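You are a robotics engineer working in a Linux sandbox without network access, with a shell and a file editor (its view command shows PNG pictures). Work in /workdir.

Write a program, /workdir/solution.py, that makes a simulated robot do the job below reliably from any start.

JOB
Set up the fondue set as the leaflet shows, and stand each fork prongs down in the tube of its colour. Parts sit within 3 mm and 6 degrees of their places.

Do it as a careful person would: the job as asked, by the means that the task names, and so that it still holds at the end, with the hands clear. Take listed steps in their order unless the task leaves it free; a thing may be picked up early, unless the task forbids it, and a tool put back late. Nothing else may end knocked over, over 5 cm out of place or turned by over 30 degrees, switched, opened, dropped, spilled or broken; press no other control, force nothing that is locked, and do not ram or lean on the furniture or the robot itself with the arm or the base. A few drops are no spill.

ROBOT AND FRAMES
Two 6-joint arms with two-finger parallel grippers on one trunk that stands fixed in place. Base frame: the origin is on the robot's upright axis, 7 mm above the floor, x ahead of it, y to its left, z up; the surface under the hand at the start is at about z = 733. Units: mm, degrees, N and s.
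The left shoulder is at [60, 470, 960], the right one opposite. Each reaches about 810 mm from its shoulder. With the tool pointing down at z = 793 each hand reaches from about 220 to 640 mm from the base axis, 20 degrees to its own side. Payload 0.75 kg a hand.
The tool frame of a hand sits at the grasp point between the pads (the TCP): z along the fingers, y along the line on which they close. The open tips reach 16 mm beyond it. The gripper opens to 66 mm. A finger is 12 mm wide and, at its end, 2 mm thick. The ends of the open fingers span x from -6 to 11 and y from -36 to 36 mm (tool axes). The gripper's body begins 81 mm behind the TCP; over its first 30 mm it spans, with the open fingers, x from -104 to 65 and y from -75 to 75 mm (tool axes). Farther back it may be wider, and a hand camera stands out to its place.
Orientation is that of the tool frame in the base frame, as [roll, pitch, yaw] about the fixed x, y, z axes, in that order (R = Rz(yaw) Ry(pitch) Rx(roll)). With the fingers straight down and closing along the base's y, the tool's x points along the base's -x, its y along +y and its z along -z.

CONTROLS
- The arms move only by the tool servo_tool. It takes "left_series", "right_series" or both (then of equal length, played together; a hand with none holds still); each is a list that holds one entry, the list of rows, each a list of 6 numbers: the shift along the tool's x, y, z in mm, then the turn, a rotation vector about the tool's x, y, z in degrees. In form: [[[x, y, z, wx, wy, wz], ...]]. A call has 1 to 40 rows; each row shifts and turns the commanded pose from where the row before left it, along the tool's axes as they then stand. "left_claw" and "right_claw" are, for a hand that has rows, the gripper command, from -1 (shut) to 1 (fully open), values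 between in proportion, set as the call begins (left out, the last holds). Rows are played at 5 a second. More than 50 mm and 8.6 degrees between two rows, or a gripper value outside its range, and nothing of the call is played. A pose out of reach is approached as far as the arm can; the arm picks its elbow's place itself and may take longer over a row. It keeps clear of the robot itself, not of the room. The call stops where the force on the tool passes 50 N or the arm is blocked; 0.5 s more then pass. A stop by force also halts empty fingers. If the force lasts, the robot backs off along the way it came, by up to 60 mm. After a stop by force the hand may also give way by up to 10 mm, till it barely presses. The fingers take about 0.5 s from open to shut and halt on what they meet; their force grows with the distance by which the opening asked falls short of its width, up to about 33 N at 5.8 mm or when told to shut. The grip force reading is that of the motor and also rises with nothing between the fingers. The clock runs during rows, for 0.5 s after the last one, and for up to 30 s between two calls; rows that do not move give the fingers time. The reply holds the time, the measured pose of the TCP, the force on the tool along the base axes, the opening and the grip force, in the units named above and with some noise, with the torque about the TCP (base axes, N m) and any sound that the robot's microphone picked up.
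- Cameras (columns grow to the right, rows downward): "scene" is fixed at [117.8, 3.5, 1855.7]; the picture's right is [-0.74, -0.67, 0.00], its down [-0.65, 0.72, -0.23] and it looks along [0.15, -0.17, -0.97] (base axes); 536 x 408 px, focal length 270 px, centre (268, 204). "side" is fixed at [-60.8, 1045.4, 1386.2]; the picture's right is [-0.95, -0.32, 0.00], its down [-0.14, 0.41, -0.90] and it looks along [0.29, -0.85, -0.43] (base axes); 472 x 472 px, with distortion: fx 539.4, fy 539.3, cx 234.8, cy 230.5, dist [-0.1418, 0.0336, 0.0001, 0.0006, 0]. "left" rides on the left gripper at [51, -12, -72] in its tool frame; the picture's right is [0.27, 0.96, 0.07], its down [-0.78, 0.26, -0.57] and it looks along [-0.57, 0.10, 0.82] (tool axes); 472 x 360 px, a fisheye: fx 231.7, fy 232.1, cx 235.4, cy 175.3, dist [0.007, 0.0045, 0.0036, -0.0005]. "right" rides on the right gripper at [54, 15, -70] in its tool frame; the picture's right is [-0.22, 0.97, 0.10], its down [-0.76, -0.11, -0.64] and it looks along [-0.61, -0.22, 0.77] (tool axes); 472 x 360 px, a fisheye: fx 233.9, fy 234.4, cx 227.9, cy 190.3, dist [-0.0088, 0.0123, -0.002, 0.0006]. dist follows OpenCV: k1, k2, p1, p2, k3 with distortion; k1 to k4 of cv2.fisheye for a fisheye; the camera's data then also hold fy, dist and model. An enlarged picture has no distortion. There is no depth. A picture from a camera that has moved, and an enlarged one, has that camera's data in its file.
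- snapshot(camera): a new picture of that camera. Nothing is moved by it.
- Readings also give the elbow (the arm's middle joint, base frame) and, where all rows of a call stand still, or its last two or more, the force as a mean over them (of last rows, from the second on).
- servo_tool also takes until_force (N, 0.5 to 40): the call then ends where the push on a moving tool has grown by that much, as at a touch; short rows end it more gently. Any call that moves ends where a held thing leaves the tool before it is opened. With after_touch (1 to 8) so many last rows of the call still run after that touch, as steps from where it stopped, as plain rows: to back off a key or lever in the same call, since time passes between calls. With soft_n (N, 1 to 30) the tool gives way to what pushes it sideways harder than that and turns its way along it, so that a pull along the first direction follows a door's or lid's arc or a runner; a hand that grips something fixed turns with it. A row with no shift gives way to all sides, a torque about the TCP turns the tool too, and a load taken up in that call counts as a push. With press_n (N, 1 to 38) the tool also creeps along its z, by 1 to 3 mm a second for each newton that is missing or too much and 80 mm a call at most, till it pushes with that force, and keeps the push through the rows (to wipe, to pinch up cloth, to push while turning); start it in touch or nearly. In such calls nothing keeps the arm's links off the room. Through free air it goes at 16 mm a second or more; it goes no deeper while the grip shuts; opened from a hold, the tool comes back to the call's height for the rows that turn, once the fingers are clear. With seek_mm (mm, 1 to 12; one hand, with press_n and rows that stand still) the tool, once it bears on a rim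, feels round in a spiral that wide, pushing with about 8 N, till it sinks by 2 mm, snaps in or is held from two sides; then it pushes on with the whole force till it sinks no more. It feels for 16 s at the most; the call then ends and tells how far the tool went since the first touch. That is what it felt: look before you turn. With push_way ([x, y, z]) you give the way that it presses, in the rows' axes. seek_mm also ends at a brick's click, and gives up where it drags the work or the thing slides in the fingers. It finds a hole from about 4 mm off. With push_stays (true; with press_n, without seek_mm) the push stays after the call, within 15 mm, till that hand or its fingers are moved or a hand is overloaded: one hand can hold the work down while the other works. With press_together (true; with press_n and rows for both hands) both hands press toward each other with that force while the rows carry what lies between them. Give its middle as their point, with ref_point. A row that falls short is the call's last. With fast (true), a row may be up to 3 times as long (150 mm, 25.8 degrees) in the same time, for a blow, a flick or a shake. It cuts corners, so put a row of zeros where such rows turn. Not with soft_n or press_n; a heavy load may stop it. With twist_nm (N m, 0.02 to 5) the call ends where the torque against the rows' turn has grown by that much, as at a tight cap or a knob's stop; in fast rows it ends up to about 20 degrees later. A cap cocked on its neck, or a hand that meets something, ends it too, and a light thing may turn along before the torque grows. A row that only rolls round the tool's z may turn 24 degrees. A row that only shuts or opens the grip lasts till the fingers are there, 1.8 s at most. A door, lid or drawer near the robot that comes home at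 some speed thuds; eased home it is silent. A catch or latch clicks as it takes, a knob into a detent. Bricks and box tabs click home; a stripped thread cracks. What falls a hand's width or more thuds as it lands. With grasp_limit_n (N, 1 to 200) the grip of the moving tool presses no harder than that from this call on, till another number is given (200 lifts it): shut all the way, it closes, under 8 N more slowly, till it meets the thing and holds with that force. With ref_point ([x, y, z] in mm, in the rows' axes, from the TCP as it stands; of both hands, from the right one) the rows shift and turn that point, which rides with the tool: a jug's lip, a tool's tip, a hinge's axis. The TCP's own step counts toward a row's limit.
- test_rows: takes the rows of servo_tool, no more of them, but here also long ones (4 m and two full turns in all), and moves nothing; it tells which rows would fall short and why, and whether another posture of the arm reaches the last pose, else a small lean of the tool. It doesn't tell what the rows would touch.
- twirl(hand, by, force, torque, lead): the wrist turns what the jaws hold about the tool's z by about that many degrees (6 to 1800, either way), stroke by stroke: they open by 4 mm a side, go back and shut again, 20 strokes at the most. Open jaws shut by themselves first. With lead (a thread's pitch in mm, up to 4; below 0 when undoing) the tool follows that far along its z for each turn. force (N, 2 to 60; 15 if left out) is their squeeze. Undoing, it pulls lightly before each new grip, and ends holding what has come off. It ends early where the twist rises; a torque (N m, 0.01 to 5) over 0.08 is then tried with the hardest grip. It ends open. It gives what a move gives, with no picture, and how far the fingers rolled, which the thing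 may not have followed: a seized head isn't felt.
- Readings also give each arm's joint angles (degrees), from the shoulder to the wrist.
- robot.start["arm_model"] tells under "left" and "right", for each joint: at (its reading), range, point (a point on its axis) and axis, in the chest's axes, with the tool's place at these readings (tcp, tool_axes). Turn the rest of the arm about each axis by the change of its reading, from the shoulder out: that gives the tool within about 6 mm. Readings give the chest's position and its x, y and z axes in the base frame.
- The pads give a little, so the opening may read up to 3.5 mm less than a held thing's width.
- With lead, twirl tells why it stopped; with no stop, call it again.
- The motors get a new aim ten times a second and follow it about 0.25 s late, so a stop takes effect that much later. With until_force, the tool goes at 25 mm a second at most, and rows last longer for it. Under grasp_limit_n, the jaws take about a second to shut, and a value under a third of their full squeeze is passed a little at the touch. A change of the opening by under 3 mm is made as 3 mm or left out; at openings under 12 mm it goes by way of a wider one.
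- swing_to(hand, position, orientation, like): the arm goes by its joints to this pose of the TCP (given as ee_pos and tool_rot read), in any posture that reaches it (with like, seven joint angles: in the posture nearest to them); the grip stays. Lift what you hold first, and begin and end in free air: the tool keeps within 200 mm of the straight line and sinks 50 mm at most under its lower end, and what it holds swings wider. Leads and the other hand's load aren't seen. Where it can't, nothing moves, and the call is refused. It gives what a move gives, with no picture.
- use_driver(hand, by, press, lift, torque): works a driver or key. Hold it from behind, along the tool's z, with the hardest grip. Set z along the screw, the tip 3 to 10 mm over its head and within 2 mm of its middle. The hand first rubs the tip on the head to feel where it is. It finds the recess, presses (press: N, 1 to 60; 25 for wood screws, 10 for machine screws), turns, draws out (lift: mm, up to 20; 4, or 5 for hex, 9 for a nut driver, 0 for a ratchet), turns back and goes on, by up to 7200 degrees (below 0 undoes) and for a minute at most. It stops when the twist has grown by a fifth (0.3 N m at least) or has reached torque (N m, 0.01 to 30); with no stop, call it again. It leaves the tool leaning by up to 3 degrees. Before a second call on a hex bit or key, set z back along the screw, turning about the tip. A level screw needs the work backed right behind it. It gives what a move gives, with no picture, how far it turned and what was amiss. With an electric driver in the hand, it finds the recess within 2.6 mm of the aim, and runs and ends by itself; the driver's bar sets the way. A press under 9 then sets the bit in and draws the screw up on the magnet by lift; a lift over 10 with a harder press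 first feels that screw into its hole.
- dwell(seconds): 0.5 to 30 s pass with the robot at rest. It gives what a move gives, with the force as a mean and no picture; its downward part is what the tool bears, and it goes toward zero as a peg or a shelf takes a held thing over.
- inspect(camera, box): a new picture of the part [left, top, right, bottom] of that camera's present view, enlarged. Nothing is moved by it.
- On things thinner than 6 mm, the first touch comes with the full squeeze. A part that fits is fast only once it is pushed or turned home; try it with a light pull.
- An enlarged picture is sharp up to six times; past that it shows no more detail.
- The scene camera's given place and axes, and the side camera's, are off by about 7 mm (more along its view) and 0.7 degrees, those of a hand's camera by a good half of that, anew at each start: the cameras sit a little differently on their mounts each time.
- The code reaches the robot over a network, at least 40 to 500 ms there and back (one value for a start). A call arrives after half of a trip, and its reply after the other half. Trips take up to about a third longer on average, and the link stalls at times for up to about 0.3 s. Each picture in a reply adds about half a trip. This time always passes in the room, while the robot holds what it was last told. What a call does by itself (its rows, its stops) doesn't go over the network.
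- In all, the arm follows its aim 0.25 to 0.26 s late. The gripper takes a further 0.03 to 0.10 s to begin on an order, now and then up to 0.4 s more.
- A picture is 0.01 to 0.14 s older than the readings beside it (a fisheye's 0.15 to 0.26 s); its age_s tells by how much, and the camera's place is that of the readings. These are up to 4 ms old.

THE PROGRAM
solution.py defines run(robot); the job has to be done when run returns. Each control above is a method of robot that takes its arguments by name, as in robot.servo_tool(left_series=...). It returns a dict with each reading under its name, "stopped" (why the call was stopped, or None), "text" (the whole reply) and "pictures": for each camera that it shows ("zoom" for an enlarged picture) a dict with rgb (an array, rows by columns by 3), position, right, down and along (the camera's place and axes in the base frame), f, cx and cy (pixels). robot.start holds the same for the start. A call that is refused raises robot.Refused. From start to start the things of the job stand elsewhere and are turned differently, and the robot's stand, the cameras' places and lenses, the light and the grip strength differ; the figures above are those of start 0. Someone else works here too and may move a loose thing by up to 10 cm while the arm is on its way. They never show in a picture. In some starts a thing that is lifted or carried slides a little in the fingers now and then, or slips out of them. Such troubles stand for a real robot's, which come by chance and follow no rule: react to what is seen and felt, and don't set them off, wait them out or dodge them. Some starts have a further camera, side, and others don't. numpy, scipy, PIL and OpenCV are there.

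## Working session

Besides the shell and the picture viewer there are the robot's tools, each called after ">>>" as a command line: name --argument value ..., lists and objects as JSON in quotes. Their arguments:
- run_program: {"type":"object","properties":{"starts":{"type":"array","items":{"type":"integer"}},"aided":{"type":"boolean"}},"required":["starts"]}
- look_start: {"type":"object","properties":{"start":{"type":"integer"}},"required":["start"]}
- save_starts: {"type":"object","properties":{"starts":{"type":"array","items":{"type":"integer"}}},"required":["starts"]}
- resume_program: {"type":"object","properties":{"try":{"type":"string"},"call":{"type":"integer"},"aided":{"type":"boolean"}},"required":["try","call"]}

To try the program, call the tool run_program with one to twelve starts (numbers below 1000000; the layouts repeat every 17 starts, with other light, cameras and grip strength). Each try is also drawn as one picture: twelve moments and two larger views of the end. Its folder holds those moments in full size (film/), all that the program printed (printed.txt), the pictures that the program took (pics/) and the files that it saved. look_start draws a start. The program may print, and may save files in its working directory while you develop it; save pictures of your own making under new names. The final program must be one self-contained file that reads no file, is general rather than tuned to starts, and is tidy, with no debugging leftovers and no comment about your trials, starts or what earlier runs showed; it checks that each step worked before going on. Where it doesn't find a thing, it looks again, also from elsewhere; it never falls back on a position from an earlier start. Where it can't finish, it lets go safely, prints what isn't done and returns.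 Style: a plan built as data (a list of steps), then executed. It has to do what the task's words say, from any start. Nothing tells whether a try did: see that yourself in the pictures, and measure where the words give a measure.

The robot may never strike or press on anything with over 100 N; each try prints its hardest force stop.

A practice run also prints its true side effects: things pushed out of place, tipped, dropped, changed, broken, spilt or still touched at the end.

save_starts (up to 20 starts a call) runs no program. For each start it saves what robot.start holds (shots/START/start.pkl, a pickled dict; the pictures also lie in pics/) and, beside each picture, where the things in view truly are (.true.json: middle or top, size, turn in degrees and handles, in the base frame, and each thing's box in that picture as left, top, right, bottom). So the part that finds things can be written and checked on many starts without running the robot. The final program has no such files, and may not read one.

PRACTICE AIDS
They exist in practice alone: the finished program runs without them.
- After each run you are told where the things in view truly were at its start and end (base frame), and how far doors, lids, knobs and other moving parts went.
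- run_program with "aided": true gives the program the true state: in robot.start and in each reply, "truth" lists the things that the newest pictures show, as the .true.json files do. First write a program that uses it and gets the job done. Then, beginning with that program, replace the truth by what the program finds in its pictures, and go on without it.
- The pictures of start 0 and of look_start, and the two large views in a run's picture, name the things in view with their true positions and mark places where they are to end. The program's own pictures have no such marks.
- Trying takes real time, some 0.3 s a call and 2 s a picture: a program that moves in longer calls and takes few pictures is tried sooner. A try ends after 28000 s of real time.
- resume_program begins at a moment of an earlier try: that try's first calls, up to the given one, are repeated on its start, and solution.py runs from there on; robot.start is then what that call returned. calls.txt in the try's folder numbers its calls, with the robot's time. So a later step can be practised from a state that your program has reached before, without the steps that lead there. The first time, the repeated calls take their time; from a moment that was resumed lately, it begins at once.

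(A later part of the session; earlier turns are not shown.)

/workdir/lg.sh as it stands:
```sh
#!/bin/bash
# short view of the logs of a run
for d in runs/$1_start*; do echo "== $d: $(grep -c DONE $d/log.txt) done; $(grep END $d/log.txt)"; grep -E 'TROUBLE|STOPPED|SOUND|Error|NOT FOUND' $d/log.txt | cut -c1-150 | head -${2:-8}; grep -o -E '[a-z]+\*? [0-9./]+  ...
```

```bash
cd /workdir && cat src/g_arm.py src/i_plan.py
```

```text
# ---------------------------------------------------------------------------
# The arms: kinematics, the shape of a hand, and moves that allow for soft joints
# ---------------------------------------------------------------------------

UPPER_ARM, UPPER_BEND, FOREARM, WRIST = 305.8, 11.27, 300.0, 199.7
JOINT_AXES = (2, 1, 1, 2, 1, 2)
JOINT_LIMITS = np.array([[-130, -65, 28, -160, 12, -166], [130, 66, 160, 160, 118, 166]])
JOINT_COMFORT = np.array([[-70, -35, 55, -70, 35, -115], [70, 52, 135, 70, 95, 115]])
STIFFNESS = np.array([80, 80, 80, 10, 10, 10]) * math.pi / 180      # N m per degree
TOLERANCES = np.array([0.5, 0.5, 0.8, 0.45, 0.45, 0.45])                # of a fine move, along and round the base axes


def chain(q):
    """The frames of the six joints and of the tool, from the shoulder."""
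    links = (turn(2, q[0]), turn(1, q[1] + UPPER_BEND), shift(z=UPPER_ARM) @ turn(1, q[2] - UPPER_BEND),
             shift(z=FOREARM) @ turn(2, q[3]), turn(1, q[4]), turn(2, q[5]), shift(z=WRIST))
    return list(itertools.accumulate(links, np.matmul))


def solve(tools):
    """Joint angles for tool poses given from the shoulder; out of reach, the elbow is straight."""
    wrist = tools[..., :3, 3] - WRIST * tools[..., :3, 2]
    heading, out = np.arctan2(wrist[..., 1], wrist[..., 0]), np.hypot(wrist[..., 0], wrist[..., 1])
    cosine = np.clip(((wrist ** 2).sum(-1) - UPPER_ARM ** 2 - FOREARM ** 2) / (2 * UPPER_ARM * FOREARM), -1, 1)
    elbow = np.arccos(cosine)
    lean = np.arctan2(out, wrist[..., 2]) - np.arctan2(FOREARM * np.sin(elbow), UPPER_ARM + FOREARM * cosine)
    ahead = np.stack([np.cos(heading), np.sin(heading), 0 * heading], -1)
    c, s = np.cos(lean + elbow)[..., None], np.sin(lean + elbow)[..., None]
    m = np.stack([c * ahead - s * UP, np.cross(UP, ahead), s * ahead + c * UP], -2) @ tools[..., :3, :3]
    q = [heading, lean, elbow, np.arctan2(m[..., 1, 2], m[..., 0, 2]), np.arccos(np.clip(m[..., 2, 2], -1, 1)),
         np.arctan2(m[..., 2, 1], -m[..., 2, 0])]
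    return np.degrees(np.stack(q, -1)) + [0, -UPPER_BEND, UPPER_BEND, 0, 0, 0]


def strain(q, slack=0.0):
    """Zero in easy postures, 4 for each joint at its limit, and infinite beyond that and the slack."""
    over = np.maximum((q[..., None, :] - JOINT_COMFORT) / (JOINT_LIMITS - JOINT_COMFORT), 0).max(-2)
    allowed = ((q >= JOINT_LIMITS[0] - slack) & (q <= JOINT_LIMITS[1] + slack)).all(-1)
    return np.where(allowed, 4 * (over ** 2).sum(-1), np.inf)


HAND_BODY = (Wedge((-76, -22, 35, -75, 75), (-101, -22, 35, -75, 75)),
             Wedge((-101, -36, 30, -30, 30), (-150, -32, 30, -30, 30)),
             Wedge((-81, -110, -36, -28, 28), (-140, -110, -36, -28, 28)),
             Wedge((-62, 35, 68, -30, 30), (-105, 35, 72, -30, 30)))
ARM_RADIUS = 45.0
HAND = Shape(*HAND_BODY, Round(HERE, -WRIST - 30, -150, ARM_RADIUS))
LINK = Shape(Round(HERE, -FOREARM - 40, 0, ARM_RADIUS))
MOUNT = Shape(Block((-300, -640, 700), (184, 640, 836)), *[Round(shift(60, y), 836, 1000, 80) for y in (-470, 470)])


def finger_wedges(opening, tip, root, edges=()):
    """The two fingers between a section at their tip and one further back."""
    return [Wedge(*[(z, x0, x1, sign * (opening / 2 + y0), sign * (opening / 2 + y1))
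                    for z, x0, x1, y0, y1 in (tip, root)], edges) for sign in (-1, 1)]


def seen_fingers(opening):
    """The fingers' ends as the camera on the same hand sees their edges."""
    return Shape(*finger_wedges(opening, (14.94, -1.24, 8.81, -0.16, 1.48), (-30, -18, 17.5, 4.54, 21.6),
                                ((0, 4), (1, 5), (2, 6), (0, 1))))


@functools.lru_cache(None)
def whole_fingers(opening):
    middle = (-30, -18, 21, 3.5, 21.6)
    return Shape(*finger_wedges(opening, (FINGER_TIP, -2.7, 8.7, 0, 1.8), middle),
                 *finger_wedges(opening, middle, (-76, -25, 30, 4, 25)))


@functools.lru_cache(None)
def hand_points(opening):
    """Points on a hand, each with the room that it should be given."""
    solids = whole_fingers(opening).solids
    points = np.vstack([solid.surface(7 if solid in solids[:2] else 17) for solid in solids + HAND_BODY])
    return points, np.clip(0.15 * (FINGER_TIP - 8 - points[:, 2]), 0, 6)


class Trouble(Exception):
    """A step didn't go as planned."""


class Friction:
    """For each joint, a filter of the middle and the half width of its lag, beyond what the model gives."""

    def __init__(self):
        self.mean, self.covariance = np.zeros((6, 2)), np.tile(np.diag([0.15, 0.1]) ** 2, (6, 1, 1))

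    def loosen(self, middle, width):
        self.covariance[:, 0, 0] += np.square(middle)
        self.covariance[:, 1, 1] += np.square(width)

    def lag(self, slack):
        return self.mean[:, 0] + slack * self.mean[:, 1]

    def spill(self, slack):
        return self.covariance[:, 0] + slack[:, None] * self.covariance[:, 1]

    def variance(self, slack):
        return (self.spill(slack) * np.c_[np.ones(6), slack]).sum(1)

    def learn(self, slack, miss, noise):
        spill = self.spill(slack)
        gain = spill * ((np.abs(slack) > 0.9) / (self.variance(slack) + noise ** 2))[:, None]
        self.mean += gain * miss[:, None]
        self.covariance -= gain[:, :, None] * spill[:, None]


class Arm:
    """One arm. As a frame, it is the tool's pose by the joint readings and their believed offsets."""

    def __init__(self, robot, belief, side):
        self.robot, self.belief, self.side = robot, belief, side
        self.sign = 1 if side == "left" else -1
        self.shoulder = shift(60, 470 * self.sign, 960)
        self.base = Frame(belief, None, self.shoulder, loose((8, 8, 2.5, 0.15, 0.15, 0.15)))
        self.offsets = belief.allot(6)
        belief.fade(self.offsets, np.diag([1.2, 0.5, 0.5, 3, 3, 3.5]) ** 2)
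        self.wobble = loose((0.25, 0.25, 0.25, 0.08, 0.08, 0.08))
        self.hand = Frame(belief, self, HERE, self.wobble)
        self.joints, self.opening, self.claw, self.held, self.mass = np.zeros(6), WIDEST, WIDEST, None, 0.0
        self.note(robot.start)
        self.lens = robot.start["pictures"][side]
        mount = inverse(self.shoulder @ chain(self.joints)[-1]) @ camera_pose(self.lens)
        self.camera = Frame(belief, self.hand, mount, loose((3, 3, 5, 0.5, 0.5, 0.5)))
        self.command, self.slack, self.friction = self.joints.copy(), np.zeros(6), Friction()
        self.parked = False
        self.source = None          # where it took up what it holds
        self.ceiling = -np.inf      # the height from which the hand came straight down to where it is

    def note(self, reply):
        """Takes the readings out of a reply."""
        rotation = Rotation.from_euler("xyz", reply[self.side + "_tool_rot"], degrees=True).as_matrix()
        self.note_tool(pose(reply[self.side + "_ee_pos"], rotation))
        self.opening = reply[self.side + "_opening"]

    def note_tool(self, tool):
        joints = solve(inverse(self.shoulder) @ tool)
        self.belief.fade(self.hand.index, self.wobble, math.exp(-norm(joints - self.joints) / 20))
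        self.joints = joints

    def frames(self):
        return self.base.pose @ np.array(chain(self.joints + self.belief.mean[self.offsets]))

    @property
    def pose(self):
        return self.frames()[-1]

    @property
    def empty(self):
        """Whether the fingers have shut on nothing."""
        return self.opening < 1.2

    def slopes(self):
        slopes = self.base.slopes()
        slopes[:, self.offsets] = np.transpose([adjoint(f)[:, 3 + k] for f, k in zip(self.frames(), JOINT_AXES)])
        return slopes

    def joints_for(self, tools):
        """The readings at which the hand truly has these poses."""
        return solve(inverse(self.base.pose) @ tools @ inverse(self.hand.local)) - self.belief.mean[self.offsets]

    def tool_at(self, joints):
        return self.base.pose @ chain(joints + self.belief.mean[self.offsets])[-1] @ self.hand.local

    def links_at(self, tools):
        """Points along the middle of the forearm and the wrist, for these poses of the hand."""
        heading, lean = np.radians(self.joints_for(tools)[..., :2] + [0, UPPER_BEND]).T
        elbows = self.shoulder[:3, 3] + UPPER_ARM * np.c_[np.sin(lean) * np.cos(heading),
                                                          np.sin(lean) * np.sin(heading), np.cos(lean)]
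        wrists = tools[:, :3, 3] - WRIST * tools[:, :3, 2]
        return np.concatenate([np.linspace(elbows, wrists, 10, axis=1), (wrists + 35 * tools[:, :3, 2])[:, None]], 1)

    def body(self):
        """The fingers, the hand and the forearm, as shapes with their poses."""
        return [(whole_fingers(round(self.opening)), self.hand.pose), (HAND, self.hand.pose), (LINK, self.frames()[3])]

    def fisheye(self, points):
        """The pixels of the hand's camera at which points of the base frame show."""
        seen = apply(inverse(self.camera.pose), points)
        angle = np.arctan2(np.hypot(seen[:, 0], seen[:, 1]), seen[:, 2])
        return unit(seen[:, :2]) * angle[:, None] * self.lens["f"] + [self.lens["cx"], self.lens["cy"]]

    def faces(self, points):
        """Which points, given in the tool's frame, lie in the field of the hand's camera."""
        pixels, size = self.fisheye(apply(self.hand.pose, points)), self.lens["rgb"].shape[1::-1]
        return ((pixels > 50) & (pixels < np.subtract(size, 50))).all(1)

    def lag(self, q, slack):
        """How far the command stands ahead of joints that are pushed forward (slack 1), back (-1) or not at all."""
        frames = chain(q)
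        weight = 0.0081 * math.hypot(*frames[2][:2, 3]) + 0.0108 * math.hypot(*frames[4][:2, 3]) + 0.15
        lag = [0, -0.15 - 0.19 * weight, -0.33, 0, 0, 0] + slack * [0.16, 0.5 + 0.072 * weight, 0.45, 0.1, 0.08, 0.12]
        if self.held and self.mass:
            middle = apply(frames[-1] @ self.held.local, self.held.shape.middle)
            levers = [np.cross(middle - f[:3, 3], UP) @ f[:3, k] for f, k in zip(frames, JOINT_AXES)]
            lag += self.mass * 0.00981 * np.array(levers) / STIFFNESS
        return lag + self.friction.lag(slack)

    def load(self, mass):
        """Tells the arm what it bears from now on."""
        before, self.mass = self.lag(self.joints, self.slack), mass
        change = self.lag(self.joints, self.slack) - before
        self.friction.loosen(0.4 * change, 0.1 * change)

    def swing(self, tool):
        """Goes by the joints to a pose as the readings give it."""
        q = solve(inverse(self.shoulder) @ tool)
        like = np.insert(q * [-self.sign, 1, 1, -self.sign, 1, -self.sign], 2, 0)
        angles = Rotation.from_matrix(tool[:3, :3]).as_euler("xyz", degrees=True)
        reply = self.robot.swing_to(hand=self.side, position=tool[:3, 3].tolist(), orientation=angles.tolist(),
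                                    like=like.tolist())
        self.command, self.slack, self.friction = q, np.sign(q - self.joints), Friction()
        self.note(reply)

    def play(self, commands, **options):
        """Sends joint commands as rows; a long step between two of them is split."""
        tools = [chain(self.command)[-1]]
        for before, after in zip([self.command, *commands], commands):
            distance, angle = gap(tools[-1], chain(after)[-1])
            count = int(max(distance / 45, angle / 7.5)) + 1
            tools += [chain(q)[-1] for q in np.linspace(before, after, count + 1)[1:]]
        rows = [unstep(inverse(a) @ b).tolist() for a, b in zip(tools, tools[1:])]
        options[self.side + "_claw"] = 2 * self.claw / WIDEST - 1
        for first in range(0, len(rows), 40):
            reply = self.robot.servo_tool(**{self.side + "_series": [rows[first:first + 40]]}, **options)
            self.note(reply)
            if reply["stopped"]:
                self.command, self.slack = self.joints + self.lag(self.joints, np.zeros(6)), np.zeros(6)
                self.friction.loosen(0.5, 0)
                raise Trouble(f"the {self.side} arm was stopped ({reply['stopped']})")
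        self.command = commands[-1]
        if self.held and self.empty:
            raise Trouble(f"the {self.held.name} has left the {self.side} hand")

    def follow(self, path, free=True):
        """Moves through joint readings, one for each row; in free air, this teaches the joints' friction."""
        slacks = np.clip(np.diff([self.joints, *path], axis=0) / 0.02, -1, 1)
        commands = [q + self.lag(q, slack) for q, slack in zip(path, slacks)]
        if np.abs(slacks[0] - self.slack)[:3].max() > 0.6:
            commands.insert(0, self.joints + self.lag(self.joints, 0.8 * slacks[0]))
        far = 1 - math.exp(-norm(path[-1] - self.joints) / 30)
        self.friction.loosen(0.04 + 0.1 * far, 0.01 + 0.03 * far)
        self.parked = False
        self.play(commands)
        self.slack = slacks[-1]
        if free:
            self.friction.learn(self.slack, self.command - self.joints - self.lag(self.joints, self.slack),
                                0.12 + 0.15 * far)

    def straight(self, tool, pace=12.0):
        """Moves the hand straight to a pose, by about so many millimetres a row."""
        start = self.hand.pose
        distance, angle = gap(start, tool)
        shares = eased(int(max(distance / pace, angle / 3)) + 1)
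        path = self.joints_for(np.array([blend(start, tool, share) for share in shares]))
        if np.isinf(strain(path, 7)).any():
            raise Trouble(f"the {self.side} arm can't go straight there")
        self.follow(path)

    def creep(self, tool, point, free=True):
        """A short move that brings a point of the hand to its place. A large joint stays where it is
        if the wrist can make up for it, since it never stops just where it should."""
        wanted, spot = self.joints_for(tool) - self.joints, apply(self.hand.pose, point)
        effects = np.transpose([np.r_[np.radians(np.cross(f[:3, k], spot - f[:3, 3])), f[:3, k]]
                                for f, k in zip(self.frames(), JOINT_AXES)]) / TOLERANCES[:, None]
        options = []
        for moving in itertools.product((False, True), repeat=3):
            used, change = np.array([*moving, True, True, True]), np.zeros(6)
            change[used] = np.linalg.lstsq(effects[:, used], effects @ wanted, rcond=None)[0]
            scatter = used * np.sqrt(self.friction.variance(np.sign(change)) + 0.08 ** 2)
            options.append((norm(effects @ (change - wanted)) ** 2 + norm(effects * scatter) ** 2, moving, change))
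        change = min(options, key=lambda option: option[:2])[2]
        self.follow(self.joints + eased(int(gap(self.hand.pose, tool)[0] / 3) + 1)[:, None] * change, free)

    def offset(self, tool, point):
        """How far a point of the hand is from where it would be at this pose."""
        return apply(self.hand.pose, point) - apply(tool, point)

    def hover(self, tool, point, height, tolerance, rounds=8, free=True):
        """Comes to rest at a height over a pose, within the tolerance sideways."""
< truncated lines 284-289 >
...se 0.15 * way * (way > 10))) @ tool, point, free)

    def sink(self, tool, point, floor=0.0):
        """Goes down to a height over a pose, or until it bears lightly on something; returns the height."""
        height, stalls, stride = self.offset(tool, point)[2], 0, 4.5
        while height > floor + 0.9 and stalls < 2:
            aim = max(height - stride, floor) - 2.5 * stalls
            self.creep(shift(z=aim) @ tool, point, free=False)
            before, height = height, self.offset(tool, point)[2]
            if before - height < 0.3 * (before - aim):
                stalls += 1
            else:
                stalls, stride = 0, min(stride + 1.5, 10)
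        return height

    def grip(self, opening, rows=3, **options):
        self.claw = float(np.clip(opening, 0, WIDEST))
        self.play([self.command] * rows, **options)


def eased(count):
    """Shares of a way, one for each row, that begin and end gently."""
    if count < 3:
        return np.arange(1, count + 1) / count
    speeds = np.minimum(np.minimum(np.arange(count + 2), np.arange(count + 2)[::-1]) + 0.6, 2.6)
    return np.cumsum(speeds) / speeds.sum()


# ---------------------------------------------------------------------------
# Planning: grasps, places to set a thing down, routes and viewpoints
# ---------------------------------------------------------------------------

AMPLE = 45.0        # more room than this doesn't count
HOVER = 45.0        # how high over a grasp the hand comes and goes
RELEASE = 12.0      # how far the fingers open to let go


def room(obstacles, points, radii=0.0):
    """For each row of points, the least room between them and the obstacles (shapes with their poses)."""
    spots, radii = points.reshape(-1, 3), np.broadcast_to(radii, points.shape[:-1]).ravel()
    least, columns = np.full(len(spots), AMPLE), np.ascontiguousarray(spots.T)
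    for shape, place in obstacles:
        corners, near = apply(place, shape.corners), np.ones(len(spots), bool)
        for values, low, high in zip(columns, corners.min(0) - AMPLE, corners.max(0) + AMPLE):
            near &= (values + radii > low) & (values - radii < high)
        if near.any():
            least[near] = np.minimum(least[near], shape.distance(apply(inverse(place), spots[near])) - radii[near])
    return least.reshape(points.shape[:-1]).min(-1)


def crowding(spare):
    return 2.5 * (1 - np.minimum(spare / 14, 1)) ** 2


def carried(poses, points):
    """The points as they lie for each of the poses."""
    return points @ poses[:, :3, :3].transpose(0, 2, 1) + poses[:, None, :3, 3]


@dataclass
class Move:
    """One pick and place. The thing is gripped as if it were turned by spin, which leaves it as it was."""
    cost: float
    arm: Arm
    grasp: Grasp
    spin: np.ndarray
    spot: np.ndarray        # where it is set down for another grasp, if it can't go to its place at once


class Planner:
    def __init__(self, world):
        self.world = world
        self.ground = None

    def mark_ground(self):
        """Notes the outline round the things as they first lie: within it there is surely table."""
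        points = np.vstack([apply(inverse(self.world.table.pose) @ thing.pose, thing.kind.points)
                            for thing in self.world.others() if thing is not self.world.leaflet])
        self.ground = cv2.convexHull(points[:, :2].astype(np.float32))

    def obstacles(self, arm, apart=None):
        found = [(thing.shape, thing.pose) for thing in self.world.others(apart)]
        return found + [part for other in self.world.arms if other is not arm for part in other.body()]

    def clearance(self, arm, tools, opening, apart=None, load=None):
        """The room that the arm, with a load at its pose in the hand, has to things and to the table."""
        points, radii = hand_points(round(opening))
        if load:
            points = np.vstack([points, apply(load.local, load.kind.points)])
            radii = np.pad(radii, (0, len(load.kind.points)))
        points, obstacles = carried(tools, points), self.obstacles(arm, apart)
        around = np.minimum(room(obstacles + [(MOUNT, HERE)], points, radii),
                            room(obstacles, arm.links_at(tools), ARM_RADIUS))
        return around, (points[..., 2] - radii).min(1) - self.world.table.pose[2, 3]

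    @staticmethod
    def effort(arm, tools, rise, slack=0.0):
        """The strain at poses of the tool and at a height over them; fingers that don't close level add to it."""
        low, high = arm.joints_for(tools), arm.joints_for(shift(z=rise) @ tools)
        return np.maximum(strain(low, slack), strain(high, slack + 2)) + 15 * tools[..., 2, 1] ** 2

    def grasp_costs(self, arm, thing, place, costs, rise=HOVER):
        """Adds to the cost of each grasp its least cost at a place; also gives the spins with that cost."""
        kind = thing.kind
        tools = place @ kind.turns[:, None] @ kind.grips
        costs = costs + self.effort(arm, tools, rise)
        costs[costs > np.sort(costs, 0)[min(11, len(costs) - 1)]] = np.inf
        openings = np.array([grasp.opening for grasp in kind.grasps])
        for opening in np.unique(openings):
            chosen = np.isfinite(costs) & (openings == opening)
            if chosen.any():
                around, over = self.clearance(arm, tools[chosen], opening, thing)
                around = np.minimum(around, self.clearance(arm, shift(z=rise) @ tools[chosen], opening, thing)[0] - 5)
                points, radii = hand_points(round(opening))
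                own = room([(kind.shape, place)], carried(tools[chosen], points), radii)
                costs[chosen] += np.where((around > 0.2) & (over > -1) & (own > 1), crowding(around), np.inf)
        return costs.min(0), kind.turns[costs.argmin(0)]

    def move_for(self, thing, target, rise, shunned=()):
        """The best way to bring a thing to its target, or else to a place from which that can be done."""
        kind, picks, puts, moves = thing.kind, {}, {}, []
        own = np.array([grasp.cost + 1.5 * sum(grasp is other for other in shunned) for grasp in kind.grasps])
        feet = np.array([inverse(grasp.at)[:3, 3] for grasp in kind.grasps])
        for arm in self.world.arms:
            blind = 25.0 * kind.slender * ~arm.faces(feet)
            picks[arm] = self.grasp_costs(arm, thing, thing.pose, own)
            puts[arm] = self.grasp_costs(arm, thing, target, blind, rise)[0]
            moves.append(self.cheapest(arm, kind, picks[arm][0] + puts[arm], picks[arm][1]))
        if min(move.cost for move in moves) > 6:
            starts, ends = {arm: picks[arm][0] for arm in picks}, {arm: puts[arm] + own for arm in puts}
            for spot in self.spots(thing, starts, ends):
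                onward = 4 + min(self.grasp_costs(arm, thing, spot, ends[arm])[0].min() for arm in ends)
                moves += [self.cheapest(arm, kind, self.grasp_costs(arm, thing, spot, costs + onward)[0], spins, spot)
                          for arm, (costs, spins) in picks.items()]
        best = min(moves, key=lambda move: move.cost)
        if np.isinf(best.cost):
            raise Trouble(f"there is no way to grip the {thing.name} and to put it in its place")
        return best

    @staticmethod
    def cheapest(arm, kind, costs, spins, spot=None):
        k = np.argmin(costs)
        return Move(costs[k], arm, kind.grasps[k], spins[k], spot)

    def free_places(self, thing):
        """Poses in which a thing can be set down on the table, and a cost for how tight each one is."""
        kind, rest = thing.kind, thing.kind.rests[0]
        period, middle = kind.period if tilt_of(rest) < 45 else 360, apply(rest, kind.shape.middle)
        corners, inset = self.ground[:, 0], 0.6 * np.ptp(apply(rest, kind.points)[:, :2], axis=0).min() / 2 + 8
        places = np.array([self.world.table.pose @ flat(x, y, 0, yaw) @ shift(*-middle[:2]) @ rest
                           for x, y in itertools.product(*map(np.arange, corners.min(0), corners.max(0), (25, 25)))
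                           if cv2.pointPolygonTest(self.ground, (float(x), float(y)), True) > inset
                           for yaw in np.arange(0, period or 1, 20)])
        outline = carried(places, thin_out(kind.points, 15))
        space = room([(other.shape, other.pose) for other in self.world.others(thing)] + [(MOUNT, HERE)], outline)
        inward = unit(np.diff(corners, axis=0, append=corners[:1])[:, ::-1] * [-1, 1])
        inside = (outline[..., :2] @ inward.T - (corners * inward).sum(1)).min((1, 2))
        keep = (space > 14) & (inside > -0.5 * inset)
        return places[keep], 2 * (1 - space[keep] / AMPLE) ** 2

    def spots(self, thing, *moves, count=8):
        """Free places that promise easy moves, each move given as the costs of the grasps for each arm."""
        kind, (places, bounds) = thing.kind, self.free_places(thing)
        grips = kind.turns[:, None] @ kind.grips
        lying = kind.rests[0] @ grips
        spins, grasps = np.nonzero((lying[..., 2, 2] < -0.3) & (np.abs(lying[..., 2, 1]) < 0.1))
        for move in moves:
            least = np.full(len(places), np.inf)
            for arm, costs in move.items():
                usable = np.isin(grasps, np.argsort(costs)[:min(16, np.isfinite(costs).sum())])
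                for spin, grasp in zip(spins[usable], grasps[usable]):
                    least = np.minimum(least, costs[grasp] + self.effort(arm, places @ grips[spin, grasp], HOVER))
            bounds += least
        chosen = []
        for k in np.argsort(bounds)[:np.isfinite(bounds).sum()]:
            if len(chosen) < count and all(sum(gap(places[k], other)) > 45 for other in chosen):
                chosen.append(places[k])
        return chosen

    def place_for(self, arm, places, rise, costs=0.0):
        """The place, among these, to which the hand best brings what it holds."""
        tools = places @ inverse(arm.held.local)
        costs = costs + self.effort(arm, tools, rise, 4)
        best = np.argsort(costs)[:min(80, np.isfinite(costs).sum())]
        if len(best):
            around, over = self.clearance(arm, tools[best], min(arm.opening + RELEASE, WIDEST), arm.held)
            costs = np.where((around > -3) & (over > -6), costs[best] + crowding(around), np.inf)
            if np.isfinite(costs.min()):
                return places[best[costs.argmin()]]
        raise Trouble(f"the {arm.held.name} can't be put down the way it is held")

    @staticmethod
    def ways(arm, goal, shares):
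        """Rows of poses from the hand to the goal: by the joints, or for a level load turning about the upright."""
        start = arm.hand.pose
        path = arm.joints + shares[:, None] * (arm.joints_for(goal) - arm.joints)
        found = [np.array([arm.tool_at(q) for q in path])]
        if arm.held and arm.held.kind.level:
            x, y, z = (np.array([start[:3, 3], goal[:3, 3]]) - arm.shoulder[:3, 3]).T
            first, last = np.c_[np.hypot(x, y), np.degrees(np.arctan2(y, x)), z]
            twist = yaw_of(goal @ inverse(start))
            for angle in (twist - math.copysign(360, twist), twist):
                found.insert(0, np.array([
                    pose((arm.shoulder @ polar(*(first + share * (last - first))))[:3, 3],
                         (turn(2, share * angle) @ blend(start, turn(2, -twist) @ goal, share))[:3, :3])
                    for share in shares]))
        return found

    def doubt(self, arm):
        """By how many millimetres the hand may be off against the things."""
        return math.sqrt(np.trace(self.world.belief.doubt(arm.hand, self.world.slab)[:3, :3]))

    def route(self, arm, goal):
        """Joint readings, one for each row, that lead the hand and its load to the goal with room to spare."""
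        steps, wanted, tried = np.linspace(0, 1, 31), min(20 + 1.5 * self.doubt(arm), AMPLE - 1), []
        for way in self.ways(arm, goal, steps ** 2 * (3 - 2 * steps)):
            outward = unit((way[:, :3, 3] - arm.shoulder[:3, 3]) * [1, 1, 0])
            for rise, draw in sorted(itertools.product((0, 25, 55, 95, 150, 220), (0, 60, 140)), key=sum):
                tools = way.copy()
                tools[:, :3, 3] += np.sin(np.pi * steps)[:, None] * (rise * UP - draw * outward)
                path = arm.joints_for(tools)
                if np.isinf(strain(path[1:], 6)).any() or np.abs(np.diff(path, axis=0)).max() > 30:
                    continue
                spare = np.minimum(*self.clearance(arm, tools, max(arm.opening, arm.claw), arm.held, arm.held))
                away = np.linalg.norm(tools[:, None, :3, 3] - tools[[0, -1], :3, 3], axis=2)
                need = np.minimum((spare[[0, -1]] - 1.5 + 0.25 * away).min(1), wanted)
                if (spare >= need).all():
                    return self.paced(arm, tools, path)
                tried.append(((spare - np.minimum(need, 6)).min(), len(tried), tools, path))
        if not tried or max(tried)[0] < 0:
            raise Trouble(f"the {arm.side} arm finds no free way")
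        return self.paced(arm, *max(tried)[2:])

    @staticmethod
    def paced(arm, tools, path):
        pace = 26 if arm.held else 36
        gaps = np.array([gap(a, b) for a, b in zip(tools, tools[1:])])
        efforts = np.max([gaps[:, 0], 5.5 * gaps[:, 1], 4.5 * np.abs(np.diff(path, axis=0)).max(1)], 0) / pace
        marks = np.r_[0, np.cumsum(efforts + 1e-6)]
        return np.transpose([np.interp(eased(int(marks[-1]) + 1) * marks[-1], marks, q) for q in path.T])

    def viewpoints(self, arm, points, distances, seen_from=(), apart=None):
        """Poses of the hand, the best first, from which its camera sees the points, unlike those it has had."""
        aim = shift(*points.mean(0))
        tools = np.array([aim @ turn(2, heading) @ turn(1, 180 - lean) @ turn(2, roll) @ shift(20, 0, -distance)
                          for lean in (10, 25, 40, 55, 68) for heading in range(0, 360, 20)
                          for roll in range(-120, 121, 40) for distance in distances])
        joints = arm.joints_for(tools)
        costs = strain(joints) + np.abs(joints - arm.joints).max(1) / 150
        costs += np.linalg.norm(tools[:, :3, 3] - aim[:3, 3], axis=1) / 150
        for other in seen_from:
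            costs += 4 * np.exp(-np.linalg.norm((joints - other) * [1, 1, 1, 1, 1.5, 0.6], axis=1) / 50)
        best = np.argsort(costs)[:min(150, np.isfinite(costs).sum())]
        if not len(best):
            return []
        spare = np.minimum(*self.clearance(arm, shift(z=-1.5 * self.doubt(arm)) @ tools[best], arm.claw))
        best, obstacles = best[spare > 30][:60], self.obstacles(arm, apart)
        for k in best:
            eye = (tools[k] @ arm.camera.local)[:3, 3]
            hidden = [shape.hides(apply(inverse(at), points), apply(inverse(at), eye)) for shape, at in obstacles]
            costs[k] += 8 * np.any(hidden, 0).mean()
        return tools[best[np.argsort(costs[best])]]
```

```bash
cd /workdir && cat src/e_belief.py; cat dev_tail.py; ./lg.sh 020 14
```

```text
# ---------------------------------------------------------------------------
# What is believed about every pose, and how surely
# ---------------------------------------------------------------------------

class Belief:
    """A Kalman filter over small corrections to all frames."""

    def __init__(self):
        self.mean, self.covariance = np.zeros(0), np.zeros((0, 0))

    def allot(self, count):
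        first = len(self.mean)
        self.mean, self.covariance = np.pad(self.mean, (0, count)), np.pad(self.covariance, (0, count))
        return slice(first, first + count)

    def fade(self, index, covariance, keep=0.0):
        """Keeps this share of what is known about these corrections; the rest is drawn anew."""
        self.mean[index] *= keep
        self.covariance[index, :] *= keep
        self.covariance[:, index] *= keep
        self.covariance[index, index] += (1 - keep ** 2) * covariance

    @staticmethod
    def link(frame, other):
        """How the corrections move a frame against another, along the axes of the first."""
        return adjoint(inverse(frame.pose)) @ (frame.slopes() - other.slopes())

    def doubt(self, frame, other):
        link = self.link(frame, other)
        return link @ self.covariance @ link.T

    def absorb(self, frame, other, at, information, pull=np.zeros(6)):
        """Takes in a measurement which says that the frame has the pose at in the other frame."""
        prior = self.mean.copy()
        for _ in range(3):
            link = self.link(frame, other)
            off = unstep(inverse(other.pose @ at) @ frame.pose) + link @ (prior - self.mean)
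            spill = self.covariance @ link.T
            gain = spill @ np.linalg.inv(np.eye(6) + information @ link @ spill)
            self.mean = prior + gain @ (pull - information @ off)
        self.covariance -= gain @ information @ spill.T
        self.covariance = (self.covariance + self.covariance.T) / 2


class Frame:
    """A pose within a parent frame (or the base frame), with its correction in the belief."""

    def __init__(self, belief, parent=None, local=HERE, covariance=np.zeros((6, 6))):
        self.belief, self.index = belief, belief.allot(6)
        self.put(parent, local, covariance)

    def put(self, parent, local, covariance):
        self.parent, self.nominal = parent, local
        self.belief.fade(self.index, covariance)

    def loosen(self, covariance):
        self.belief.covariance[self.index, self.index] += covariance

    @property
    def local(self):
        return self.nominal @ step(self.belief.mean[self.index])

    @property
    def pose(self):
        return self.parent.pose @ self.local if self.parent else self.local

    def slopes(self):
        slopes = self.parent.slopes() if self.parent else np.zeros((6, len(self.belief.mean)))
        slopes[:, self.index] += adjoint(self.pose)
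        return slopes


class Thing(Frame):
    """A part or an obstacle. It has no parent for as long as its place isn't known."""

    def __init__(self, belief, kind, colour=None):
        super().__init__(belief)
        self.kind, self.colour = kind, colour
        self.name = f"{colour} {kind.name}" if colour else kind.name
        self.seated = False
        self.missed = []        # the places at which it was sought in vain

    def misses_at(self, place):
        return sum(norm(apply(place, self.shape.middle) - spot) < 12 for spot in self.missed)

    def lose(self):
        self.missed, self.parent, self.seated = [self.middle], None, False

    @property
    def located(self):
        return self.parent.located if isinstance(self.parent, Thing) else self.parent is not None

    @property
    def shape(self):
        return self.kind.shape

    @property
    def middle(self):
        return apply(self.pose, self.shape.middle)

# ======== dev instrumentation ========
import time, traceback, pickle, os
np.set_printoptions(precision=1,suppress=True,linewidth=200)
LOG=open('log.txt','w'); G={'truth':[], 'n':0,'clock':0,'t0':time.time(),'call':0,'shots':[]}
def log(*a): print('%5.0f #%d'%(G['clock'],G['call']),*a,file=LOG,flush=True)
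class Spy:
    def __init__(s,r): s.r=r; s.start=r.start; s.Refused=r.Refused
    def __getattr__(s,n):
        def f(**k):
            r=getattr(s.r,n)(**k); G['call']+=1; G['clock']=r.get('clock',G['clock']); G['reply']=r
            if r.get('truth'): G['truth']=r['truth']
            if r.get('stopped'): log('STOPPED',r['stopped'],'|',r['text'][:200])
            for line in r.get('text','').split('\n'):
                if any(w in line.lower() for w in('sound','thud','click','heard')): log('SOUND',line[:150])
            return r
        return f
def wrapm(cls,name,after=None,before=None):
    old=getattr(cls,name)
    def new(*a,**k):
        if before: before(*a,**k)
        r=old(*a,**k)
        if after: after(r,*a,**k)
        return r
    setattr(cls,name,staticmethod(new) if isinstance(cls.__dict__[name],staticmethod) else new)
def sd(w,a,b): return np.sqrt(np.diag(w.belief.doubt(a,b)))
def _pre(w,shot,thing,jolt=None,news=True): G['pre']=shot.back@thing.pose
def _meas(fit,w,shot,thing,jolt=None,news=True):
    if not hasattr(shot,'n'): G['n']+=1; shot.n=G['n']; shot.out=np.ascontiguousarray((255*(shot.image.rgb[...,::-1]/255.)**.7).astype('u1'))
    if not shot.arm:
        mv=gap(G['pre'],shot.back@thing.pose); G.setdefault('top',[]).append('%s%s %.2f/%d%s'%(thing.name.split()[-1 if not thing.colour else 0][:4],'*'*thing.seated,fit.score,fit.length,' MOVED %.1f %.1f'%mv if sum(mv)>.01 else ''))
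        draw(shot.out,w,shot,thing,(0,0,255) if fit.score>SEEN else (255,0,255)); return
    c=shift(*thing.shape.middle); d=unstep(inverse(G['pre']@c)@fit.at@c)
    log('   pic',shot.n,thing.name,'score %.2f len %d'%(fit.score,fit.length),'d',d,'' if fit.score>SEEN else 'MISS')
    if fit.length>0:
        draw(shot.out,w,shot,thing,(0,0,255) if fit.score>SEEN else (255,0,255)); cv2.imwrite('o%03d.jpg'%shot.n,shot.out,[1,85])
    if KEEP and shot.arm: G['shots'].append(dict(n=shot.n,name=thing.name,kind=thing.kind.name,pic=dict(rgb=shot.image.rgb,f=shot.image.f,cx=shot.image.centre[0]+.5,cy=shot.image.centre[1]+.5),at=shot.back@thing.pose,pre=G['pre'],score=fit.score,hand=shot.back@shot.arm.hand.pose,opening=shot.arm.opening,held=shot.arm.held is thing,table=shot.back@w.table.pose,others=[(t.kind.name,shot.back@t.pose) for t in w.others(thing)]))
KEEP=False
wrapm(World,'measure',_meas,_pre)
def true_rel(w,thing):
    """truth of a thing (nearest of its kind) relative to the true slab, next to the belief"""
    T=G['truth']; sl=[t for t in T if t['name']=='slate slab']; c=apply(thing.pose,CENTRE[thing.kind.name]); C=[t for t in T if NAMES.get(t['name']) is thing.kind]
    if sl: G['slab']=flat(*sl[0]['centre'],sl[0]['yaw'])@shift(z=-43.5)
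    if not C or 'slab' not in G: return ''
    t=min(C,key=lambda t:norm(c-t['centre'])); rel=apply(inverse(G['slab']),t['centre'])
    return 'true %s yaw %.0f tilt %s belief-true %s'%(rel,wrap(t['yaw']-yaw_of(G['slab'])),t['tilt'],apply(inverse(w.slab.pose),c)-rel)
def _look(r,w,arm,points,things,most=2):
    th=things[-1][0]; log('  ',th.name,'tilt %.1f'%tilt_of(th.pose),true_rel(w,th),*(['inhand',th.local[:3,3],'sd',sd(w,th,w.slab)[:3]] if th is arm.held and th.kind is FORK else []))
wrapm(World,'look',_look)
wrapm(World,'find',lambda r,w,sh,se,th:log('find',th.name,(th.middle,round(tilt_of(th.pose)),true_rel(w,th)) if th.located else 'NOT FOUND'))
def _srv(shot,w):
    log('survey',', '.join(G.pop('top',[])))
    if hasattr(shot,'n'): cv2.imwrite('s%03d.jpg'%shot.n,shot.out,[1,80])
wrapm(World,'survey',_srv)
def _ins(r,k,step): log('DONE',step.part.name,'error %.2f'%step.error(),unstep(inverse(step.place)@step.part.local),true_rel(k.world,step.part))
wrapm(Worker,'install',_ins)
wrapm(Worker,'find_mount',lambda f,k,arm:log('mount',k.world.belief.mean[arm.camera.index]))
wrapm(Worker,'calibrate',lambda r,k,arm:log('calib',arm.side,'off',k.world.belief.mean[arm.offsets],'base',k.world.belief.mean[arm.base.index],'cam',k.world.belief.mean[arm.camera.index],'sd',sd(k.world,arm.hand,k.world.slab)))
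wrapm(Planner,'move_for',lambda m,p,th,*a,**k:log('MOVE',th.name,m.arm.side,'cost %.1f'%m.cost,'grasp',[g is m.grasp for g in th.kind.grasps].index(True),'final' if m.spot is None else apply(m.spot,th.shape.middle),'real %.0f'%(time.time()-G['t0'])))
def _str(r,arm,tool,*a,**k): log('     straight err',arm.hand.pose[:3,3]-tool[:3,3],'%.1f'%gap(arm.hand.pose,tool)[1],'open',arm.opening)
wrapm(Arm,'straight',_str)
def _crp(r,arm,tool,point,*a,**k): log('     creep err',apply(arm.hand.pose,point)-apply(tool,point),'%.1f'%gap(arm.hand.pose,tool)[1],'sl',''.join('-0+'[int(round(v))+1] for v in arm.slack),'open',arm.opening)
wrapm(Arm,'creep',_crp)
wrapm(Arm,'grip',lambda r,arm,o,*a,**k:log('   grip',o,'->',arm.opening,G['reply'][arm.side+'_grip_force']))
G['moves']=[]
def _fb(arm,path,free=True): G['mv']=dict(side=arm.side,q0=arm.joints.copy(),goal=path[-1],rows=len(path),free=free,s0=arm.slack.copy())
def _fa(r,arm,path,free=True):
    fr=chain(arm.joints); lev=np.zeros(6)
    if arm.held and arm.mass: m=apply(fr[-1]@arm.held.local,arm.held.shape.middle); lev=np.array([np.cross(m-f[:3,3],UP)@f[:3,k] for f,k in zip(fr,JOINT_AXES)])
    G['moves'].append(dict(G['mv'],q=arm.joints.copy(),cmd=arm.command.copy(),slack=arm.slack.copy(),held=arm.held.kind.name if arm.held and arm.mass else '',lev=lev))
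wrapm(Arm,'follow',_fa,_fb)
wrapm(Worker,'travel',lambda r,k,arm,tool:log('   travel',arm.side,'err',arm.hand.pose[:3,3]-tool[:3,3],'q',np.round(arm.joints).astype(int),'open',arm.opening))
wrapm(Arm,'sink',lambda r,arm,tool,point,*a:log('   sink',arm.offset(tool,point)))
wrapm(Arm,'hover',lambda r,arm,tool,point,h,*a,**k:log('   hover',h,arm.offset(tool,point)))
_init=Trouble.__init__
def _ti(s,*a): log('TROUBLE',*a); _init(s,*a)
Trouble.__init__=_ti
_run=run
def run(robot):
    try: (experiment if 'experiment' in globals() else _run)(Spy(robot))
    except Exception: log(traceback.format_exc()); print(traceback.format_exc()[-160:])
    log('END real %.0f'%(time.time()-G['t0']))
    pickle.dump(G['moves'],open('moves.pkl','wb'))
    if KEEP: pickle.dump(G['shots'],open('shots.pkl','wb'))
== runs/020_start0: 5 done;   642 #467 END real 539
  202 #119 TROUBLE there is no way to grip the fuel tin and to put it in its place
  202 #130 TROUBLE there is no way to grip the fuel tin and to put it in its place
  202 #141 TROUBLE there is no way to grip the fuel tin and to put it in its place
  202 #152 TROUBLE there is no way to grip the fuel tin and to put it in its place
  202 #163 TROUBLE there is no way to grip the fuel tin and to put it in its place
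  202 #174 TROUBLE there is no way to grip the red fork and to put it in its place
  202 #185 TROUBLE there is no way to grip the red fork and to put it in its place
  202 #196 TROUBLE there is no way to grip the red fork and to put it in its place
  202 #207 TROUBLE there is no way to grip the red fork and to put it in its place
  202 #218 TROUBLE there is no way to grip the red fork and to put it in its place
  202 #229 TROUBLE there is no way to grip the red fork and to put it in its place
  292 #242 TROUBLE the yellow fork isn't where it was
cup* 0.54/424 MOVED 0.9 1.2;yell 0.46/532 MOVED 30.7 0.3;
0.38 1.02 0.24 0.27 0.21 
== runs/020_start1: 14 done;  1552 #988 END real 1332
 1013 #640 TROUBLE the fingers don't get down to the green fork
 1050 #664 TROUBLE the fingers don't get down to the green fork
 1085 #687 TROUBLE the fingers don't get down to the green fork
 1119 #709 TROUBLE the fingers don't get down to the green fork
 1157 #734 TROUBLE the fingers don't get down to the green fork
 1188 #756 TROUBLE the fingers don't get down to the green fork
 1223 #779 TROUBLE the fingers don't get down to the yellow fork
 1257 #800 TROUBLE the fingers don't get down to the yellow fork
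cup* 0.67/454 MOVED 0.9 0.8;tin* 0.79/375 MOVED 0.9 0.7;cup* 0.70/140 MOVED 0.7 0.6;bloc 0.65/479 MOVED 1.6 1.5;cup* 0.65/160 MOVED 0.1 0.1;bloc 0.65/479 MOVED 0.7 0.5;cup* 0.64/164 MOVED 0.1 0.1;bloc 0.67/479 MOVED 1.7 1.1;cup* 0.64/144 MOVED 0.2 0.2;ring* 0.65/1095 MOVED 4.5 0.1;rest 0.63/1142 MOV
0.55 0.93 0.36 0.44 0.13 0.16 0.13 0.53 0.38 0.83 0.76 0.36 0.18 0.28 
== runs/020_start4: 12 done;  1140 #796 END real 1075
  496 #345 STOPPED stopped in row 9 (right hand): the held thing left the tool; the commanded pose is now the measured one | clock: 496.2
  496 #345 TROUBLE the right arm was stopped (stopped in row 9 (right hand): the held thing left the tool; the commanded pose is now the measured one)
cove 0.77/764 MOVED 1.2 0.0;cup* 0.68/553 MOVED 0.5 0.0;leg 0.63/119 MOVED 0.4 0.4;caqu 0.73/1348 MOVED 0.9 0.0;cup* 0.79/140 MOVED 1.0 0.1;leg* 0.76/106 MOVED 0.6 0.0;leg* 0.76/94 MOVED 0.6 0.0;cup* 0.80/62 MOVED 1.1 0.6;leg* 0.83/34 MOVED 1.9 0.0;cup* 0.78/44 MOVED 0.5 0.4;cove* 0.88/39 MOVED 0.4 
0.22 0.54 0.40 0.17 0.06 0.13 0.41 0.44 0.14 0.17 0.18 0.21 
== runs/020_start7: 7 done;   766 #535 END real 648
  632 #435 STOPPED stopped in row 6 (left hand): the force on the tool passed its limit at 50 N (the readings are from after the stop); the commanded 
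  632 #435 TROUBLE the left arm was stopped (stopped in row 6 (left hand): the force on the tool passed its limit at 50 N (the readings are from after
  632 #435 TROUBLE the iron ring can't be put down the way it is held
  632 #435 TROUBLE the iron ring can't be put down the way it is held
  632 #435 TROUBLE the iron ring can't be put down the way it is held
  666 #461 TROUBLE the iron ring isn't where it was
  679 #478 TROUBLE the iron ring isn't where it was
  692 #496 TROUBLE the iron ring isn't where it was
  692 #496 TROUBLE the left arm finds no free way
  692 #496 TROUBLE the left arm finds no free way
  692 #496 TROUBLE the left arm finds no free way
  692 #496 TROUBLE the left arm finds no free way
  692 #496 TROUBLE the left arm finds no free way
  692 #496 TROUBLE the left arm finds no free way
cup* 0.72/421 MOVED 1.0 0.8;leg 0.56/69 MOVED 2.6 0.3;leg 0.59/70 MOVED 0.3 0.4;leg* 0.78/118 MOVED 0.6 0.0;leg 0.63/71 MOVED 1.6 0.4;bloc 0.65/471 MOVED 0.9 0.7;cup* 0.82/188 MOVED 0.6 0.5;leg* 0.75/120 MOVED 1.0 0.0;leg* 0.77/121 MOVED 1.2 0.0;leg* 0.63/110 MOVED 0.6 0.0;
0.35 0.33 0.81 0.26 0.03 0.09 0.09 
```

```bash
cd /workdir && cat src/c_parts.py; sed -n 278,292p src/g_arm.py
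```

```text
# ---------------------------------------------------------------------------
# The parts of the set: their shapes, and the ways to grip them
# ---------------------------------------------------------------------------

HERE = np.eye(4)
FINGER_TIP, FINGER_MIDDLE, FINGER_HALF = 16.0, 3.0, 5.7
TIPS = np.array([FINGER_MIDDLE, 0, FINGER_TIP])
WIDEST = 66.0


@dataclass
class Grasp:
    """The tool's pose in the part's frame, the width gripped, and the opening that passes over it."""
    at: np.ndarray
    width: float
    opening: float
    cost: float


def pinches(point, closing, down, width, opening, depth, leans, cost=0.0):
    """Grasps of a point that lean from the direction down, with the finger tips so deep beyond it."""
    found = []
    for y, lean in itertools.product((unit(closing), -unit(closing)), leans):
        slant = math.radians(min(abs(lean), 35))
        inset = (depth - FINGER_HALF * math.sin(slant)) / math.cos(slant)
        frame = pose(point, np.c_[np.cross(y, down), y, down])
        at = frame @ turn(1, lean) @ shift(-FINGER_MIDDLE, 0, inset - FINGER_TIP)
        found.append(Grasp(at, width, opening, cost + (lean / 40) ** 2))
    return found


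def all_round(grasps, angles):
    return [Grasp(turn(2, a) @ g.at, g.width, g.opening, g.cost) for a in angles for g in grasps]


@dataclass
class Kind:
    name: str
    shape: Shape
    rests: tuple = (HERE,)      # the poses in which it lies on a table
    period: float = 360.0       # the turn about its z that leaves it as it was
    mass: float = 0.0
    level: bool = True          # whether it is carried without being tipped
    anchor: tuple = (0, 0, 0)   # the point by which it is searched for
    slender: bool = False       # whether it is guided by a look at its foot, and may end turned any way
    variants: tuple = ()        # other shapes that it may show in the same pose
    grasps: list = field(default_factory=list)

    def __post_init__(self):
        self.points = self.shape.surface(5.0)
        self.grips = np.array([grasp.at for grasp in self.grasps])
        pitch = self.period if self.period and not self.slender else 15
        self.turns = np.array([turn(2, angle) for angle in np.arange(0, 360, pitch)])


def burner_handle(z):
    return (Block((-2.8, -50.3, z - 1.5), (2.8, -34, z + 1.5), fillet=0.01),
            Block((-5.7, -88, z - 5.1), (5.7, -50.3, z + 5.1), fillet=2))


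def fork_shape(angle):
    """A fork whose prongs are turned by this angle against the faces of its handle."""
    long, at = ((0, 4), (1, 5), (2, 6), (3, 7)), turn(2, angle)
    return Shape(Block((-6, -6, 180), (6, 6, 205), fillet=2), Block((-6, -6, 125), (6, 6, 180), fillet=2),
                 Round(HERE, 38.5, 125, 2, edges="flank bottom"),
                 Wedge((26, -4.1, 4.1, -0.9, 0.9), (38.5, -2.2, 2.2, -0.9, 0.9), long, at),
                 Wedge((23.5, -1.4, 1.4, -0.9, 0.9), (26, -1.4, 1.4, -0.9, 0.9), ((0, 1), (2, 3)), at),
                 *[Wedge((0, 3.3, 3.7, -0.9, 0.9), (26, 1.25, 4.1, -0.9, 0.9), (*long, (1, 2)), at @ turn(2, half))
                   for half in (0, 180)])


X_AXIS, Y_AXIS = np.eye(3)[:2]
LEANS = (-40, -30, -20, -10, 0, 10, 20, 30, 40)
SEAT = shift(-45, 0, 15)
SOCKETS = [SEAT @ polar(66, angle) for angle in (90, 210, 330)]
TUBES = [shift(112, y, 15) for y in (-66, -22, 22, 66)]
BLOCK_HOLES = [shift(x, 0, 5) for x in (-42, 0, 42)]
FLOOR = shift(z=2)      # of the seat, the sockets and the tubes
POT_HANDLE = shift(-70, 0, 49.6) @ turn(1, -84.4)
POT_WALL = turn(1, 3.6)[:3, :3]

SLAB = Kind("slab", Shape(
    Block((-140, -90, 0), (140, 90, 15)),
    Round(SEAT, 0, 6.3, 39, bore=35, edges="bore"), Round(SEAT, 6.3, 8, 39, bore=36.5, edges="top bore"),
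    *[Round(at, 0, 23.9, 10, bore=6.3, edges="bore flank") for at in SOCKETS],
    *[Round(at, 23.9, 25, 10, bore=7.5, edges="top bore") for at in SOCKETS],
    *[Round(at, 0, 58, 7.8, bore=4.8, edges="flank") for at in TUBES],
    *[Round(at, 58, 70, 9.2, bore=4.8, edges="bottom flank bore") for at in TUBES],
    *[Round(at, 70, 72, 9.2, bore=7, edges="top bore") for at in TUBES]))

CUP = Kind("burner cup", Shape(
    Round(HERE, 1, 22, 34, bore=31.1), Round(HERE, 0, 4, 33, edges=""), *burner_handle(14.4)),
    mass=0.03, grasps=pinches((0, -64, 14.4), X_AXIS, -UP, 11.4, 26, 9, LEANS)
    + all_round(pinches((32, 0, 17), X_AXIS, -UP, 4, 18, 6, LEANS, 1.0), range(-30, 211, 30)))

TIN = Kind("fuel tin", Shape(Round(HERE, 0, 28, 29.5), Round(HERE, 27, 28, 27.3, edges="top")),
           period=0, mass=0.03, grasps=pinches((0, 0, 25), Y_AXIS, -UP, 59, WIDEST, 4.5, LEANS))

COVER = Kind("burner cover", Shape(
    Round(HERE, 0, 15, 34, bore=13), *[Round(polar(22, a), 14, 15, 3.35, edges="top") for a in range(0, 360, 45)],
    *burner_handle(9.5)),
    mass=0.02, grasps=pinches((0, -64, 9.5), X_AXIS, -UP, 11.4, 26, 7.5, LEANS)
    + all_round(pinches((22.8, 0, 13), X_AXIS, -UP, 22, 33, 2.5, LEANS, 2.0), range(-45, 226, 45)))

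LEG = Kind("stove leg", Shape(
    Round(HERE, 0, 80, 6), Round(HERE, 80, 87, 3.4, edges="flank"), Round(HERE, 87, 89, 3.4, 1.3, edges="top flank")),
    rests=(HERE, shift(z=6) @ turn(1, 90) @ shift(z=-44)), period=0, mass=0.02, level=False,
    grasps=pinches((0, 0, 68), Y_AXIS, -UP, 12, 26, 7, (-65, -50, -40, -30, -20, 20, 30, 40, 50, 65))
    + pinches((0, 0, 66), Y_AXIS, -X_AXIS, 12, 26, 4.5, (-45, -35, 35, 45), 2.0))

RING = Kind("iron ring", Shape(
    Round(HERE, 0, 5, 78, bore=50), *[Round(polar(66, a), 4, 5, 4, edges="top") for a in (90, 210, 330)]),
    period=120, mass=0.11,
    grasps=all_round(pinches((64, 0, 2.5), X_AXIS, -UP, 28, 44, 10, LEANS)
                     + pinches((64, 0, 2.5), X_AXIS, -UP, 28, 44, 1.7, LEANS, 1.5), (-10, 10, 30, 50, 70)))

POT = Kind("caquelon", Shape(
    Round(HERE, 0, 7.3, 57, 60.7, edges="bottom flank"),
    Round(HERE, 7.3, 29, 60.7, 71.8, bore=61.5, edges="flank top"),
    Round(HERE, 29, 63.6, 71.8, 74, bore=70.9, edges="top bore flank"),
    Round(POT_HANDLE, 3, 22.3, 5.9, edges="flank"), Round(POT_HANDLE, 22.3, 82.8, 8.9)),
    mass=0.12, grasps=all_round(pinches((71.9, 0, 54), POT_WALL @ X_AXIS, POT_WALL @ -UP, 3, 24, 10, LEANS),
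                                range(-135, 136, 15)))

FORK = Kind("fork", fork_shape(0), rests=(shift(z=6) @ turn(1, -90) @ shift(z=-102.5),), period=90, mass=0.01,
            level=False, anchor=(0, 0, 192.5), slender=True, variants=(fork_shape(90),),
            grasps=pinches((0, 0, 158), Y_AXIS, -X_AXIS, 12, 24, 4.3, range(-40, 41, 8))
            + pinches((0, 0, 150), Y_AXIS, -X_AXIS, 12, 22, 2, range(-30, 31, 10), 2.0))

BLOCK = Kind("leg block", Shape(Block((-62, -26, 0), (62, 26, 25))), period=180)

REST = Kind("wooden rest", Shape(
    Block((-40, -75, 0), (-30, 75, 12)), Block((30, -75, 0), (40, 75, 12)), Block((-30, -7, 0), (30, 7, 5))),
    period=180)

LEAFLET = Kind("leaflet", Shape(Block((-210, 0, -2), (210, 297, 0), turn(0, 62), fillet=0.01),
                                Block((59, 13, 0), (166, 82, 0.1), turn(0, 62), fillet=0.01)))

# The forks' caps and the tubes' collars against grey, as logarithms: red over green, and yellow over blue.
COLOURS = {"red": (0.74, 0.5), "yellow": (0.04, 0.76), "green": (-0.45, 0.12), "blue": (-0.29, -0.52)}
    def offset(self, tool, point):
        """How far a point of the hand is from where it would be at this pose."""
        return apply(self.hand.pose, point) - apply(tool, point)

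    def hover(self, tool, point, height, tolerance, rounds=8, free=True):
        """Comes to rest at a height over a pose, within the tolerance sideways."""
        for _ in range(rounds):
            off = self.offset(tool, point)
            way = off[2] - height
            if norm(off[:2]) < tolerance and abs(way) < 1.5 and gap(self.hand.pose, tool)[1] < 0.6 + 0.6 * tolerance:
                break
            self.creep(shift(z=height + (way if abs(way) < 1.2 else 0.15 * way * (way > 10))) @ tool, point, free)

    def sink(self, tool, point, floor=0.0):
        """Goes down to a height over a pose, or until it bears lightly on something; returns the height."""
```

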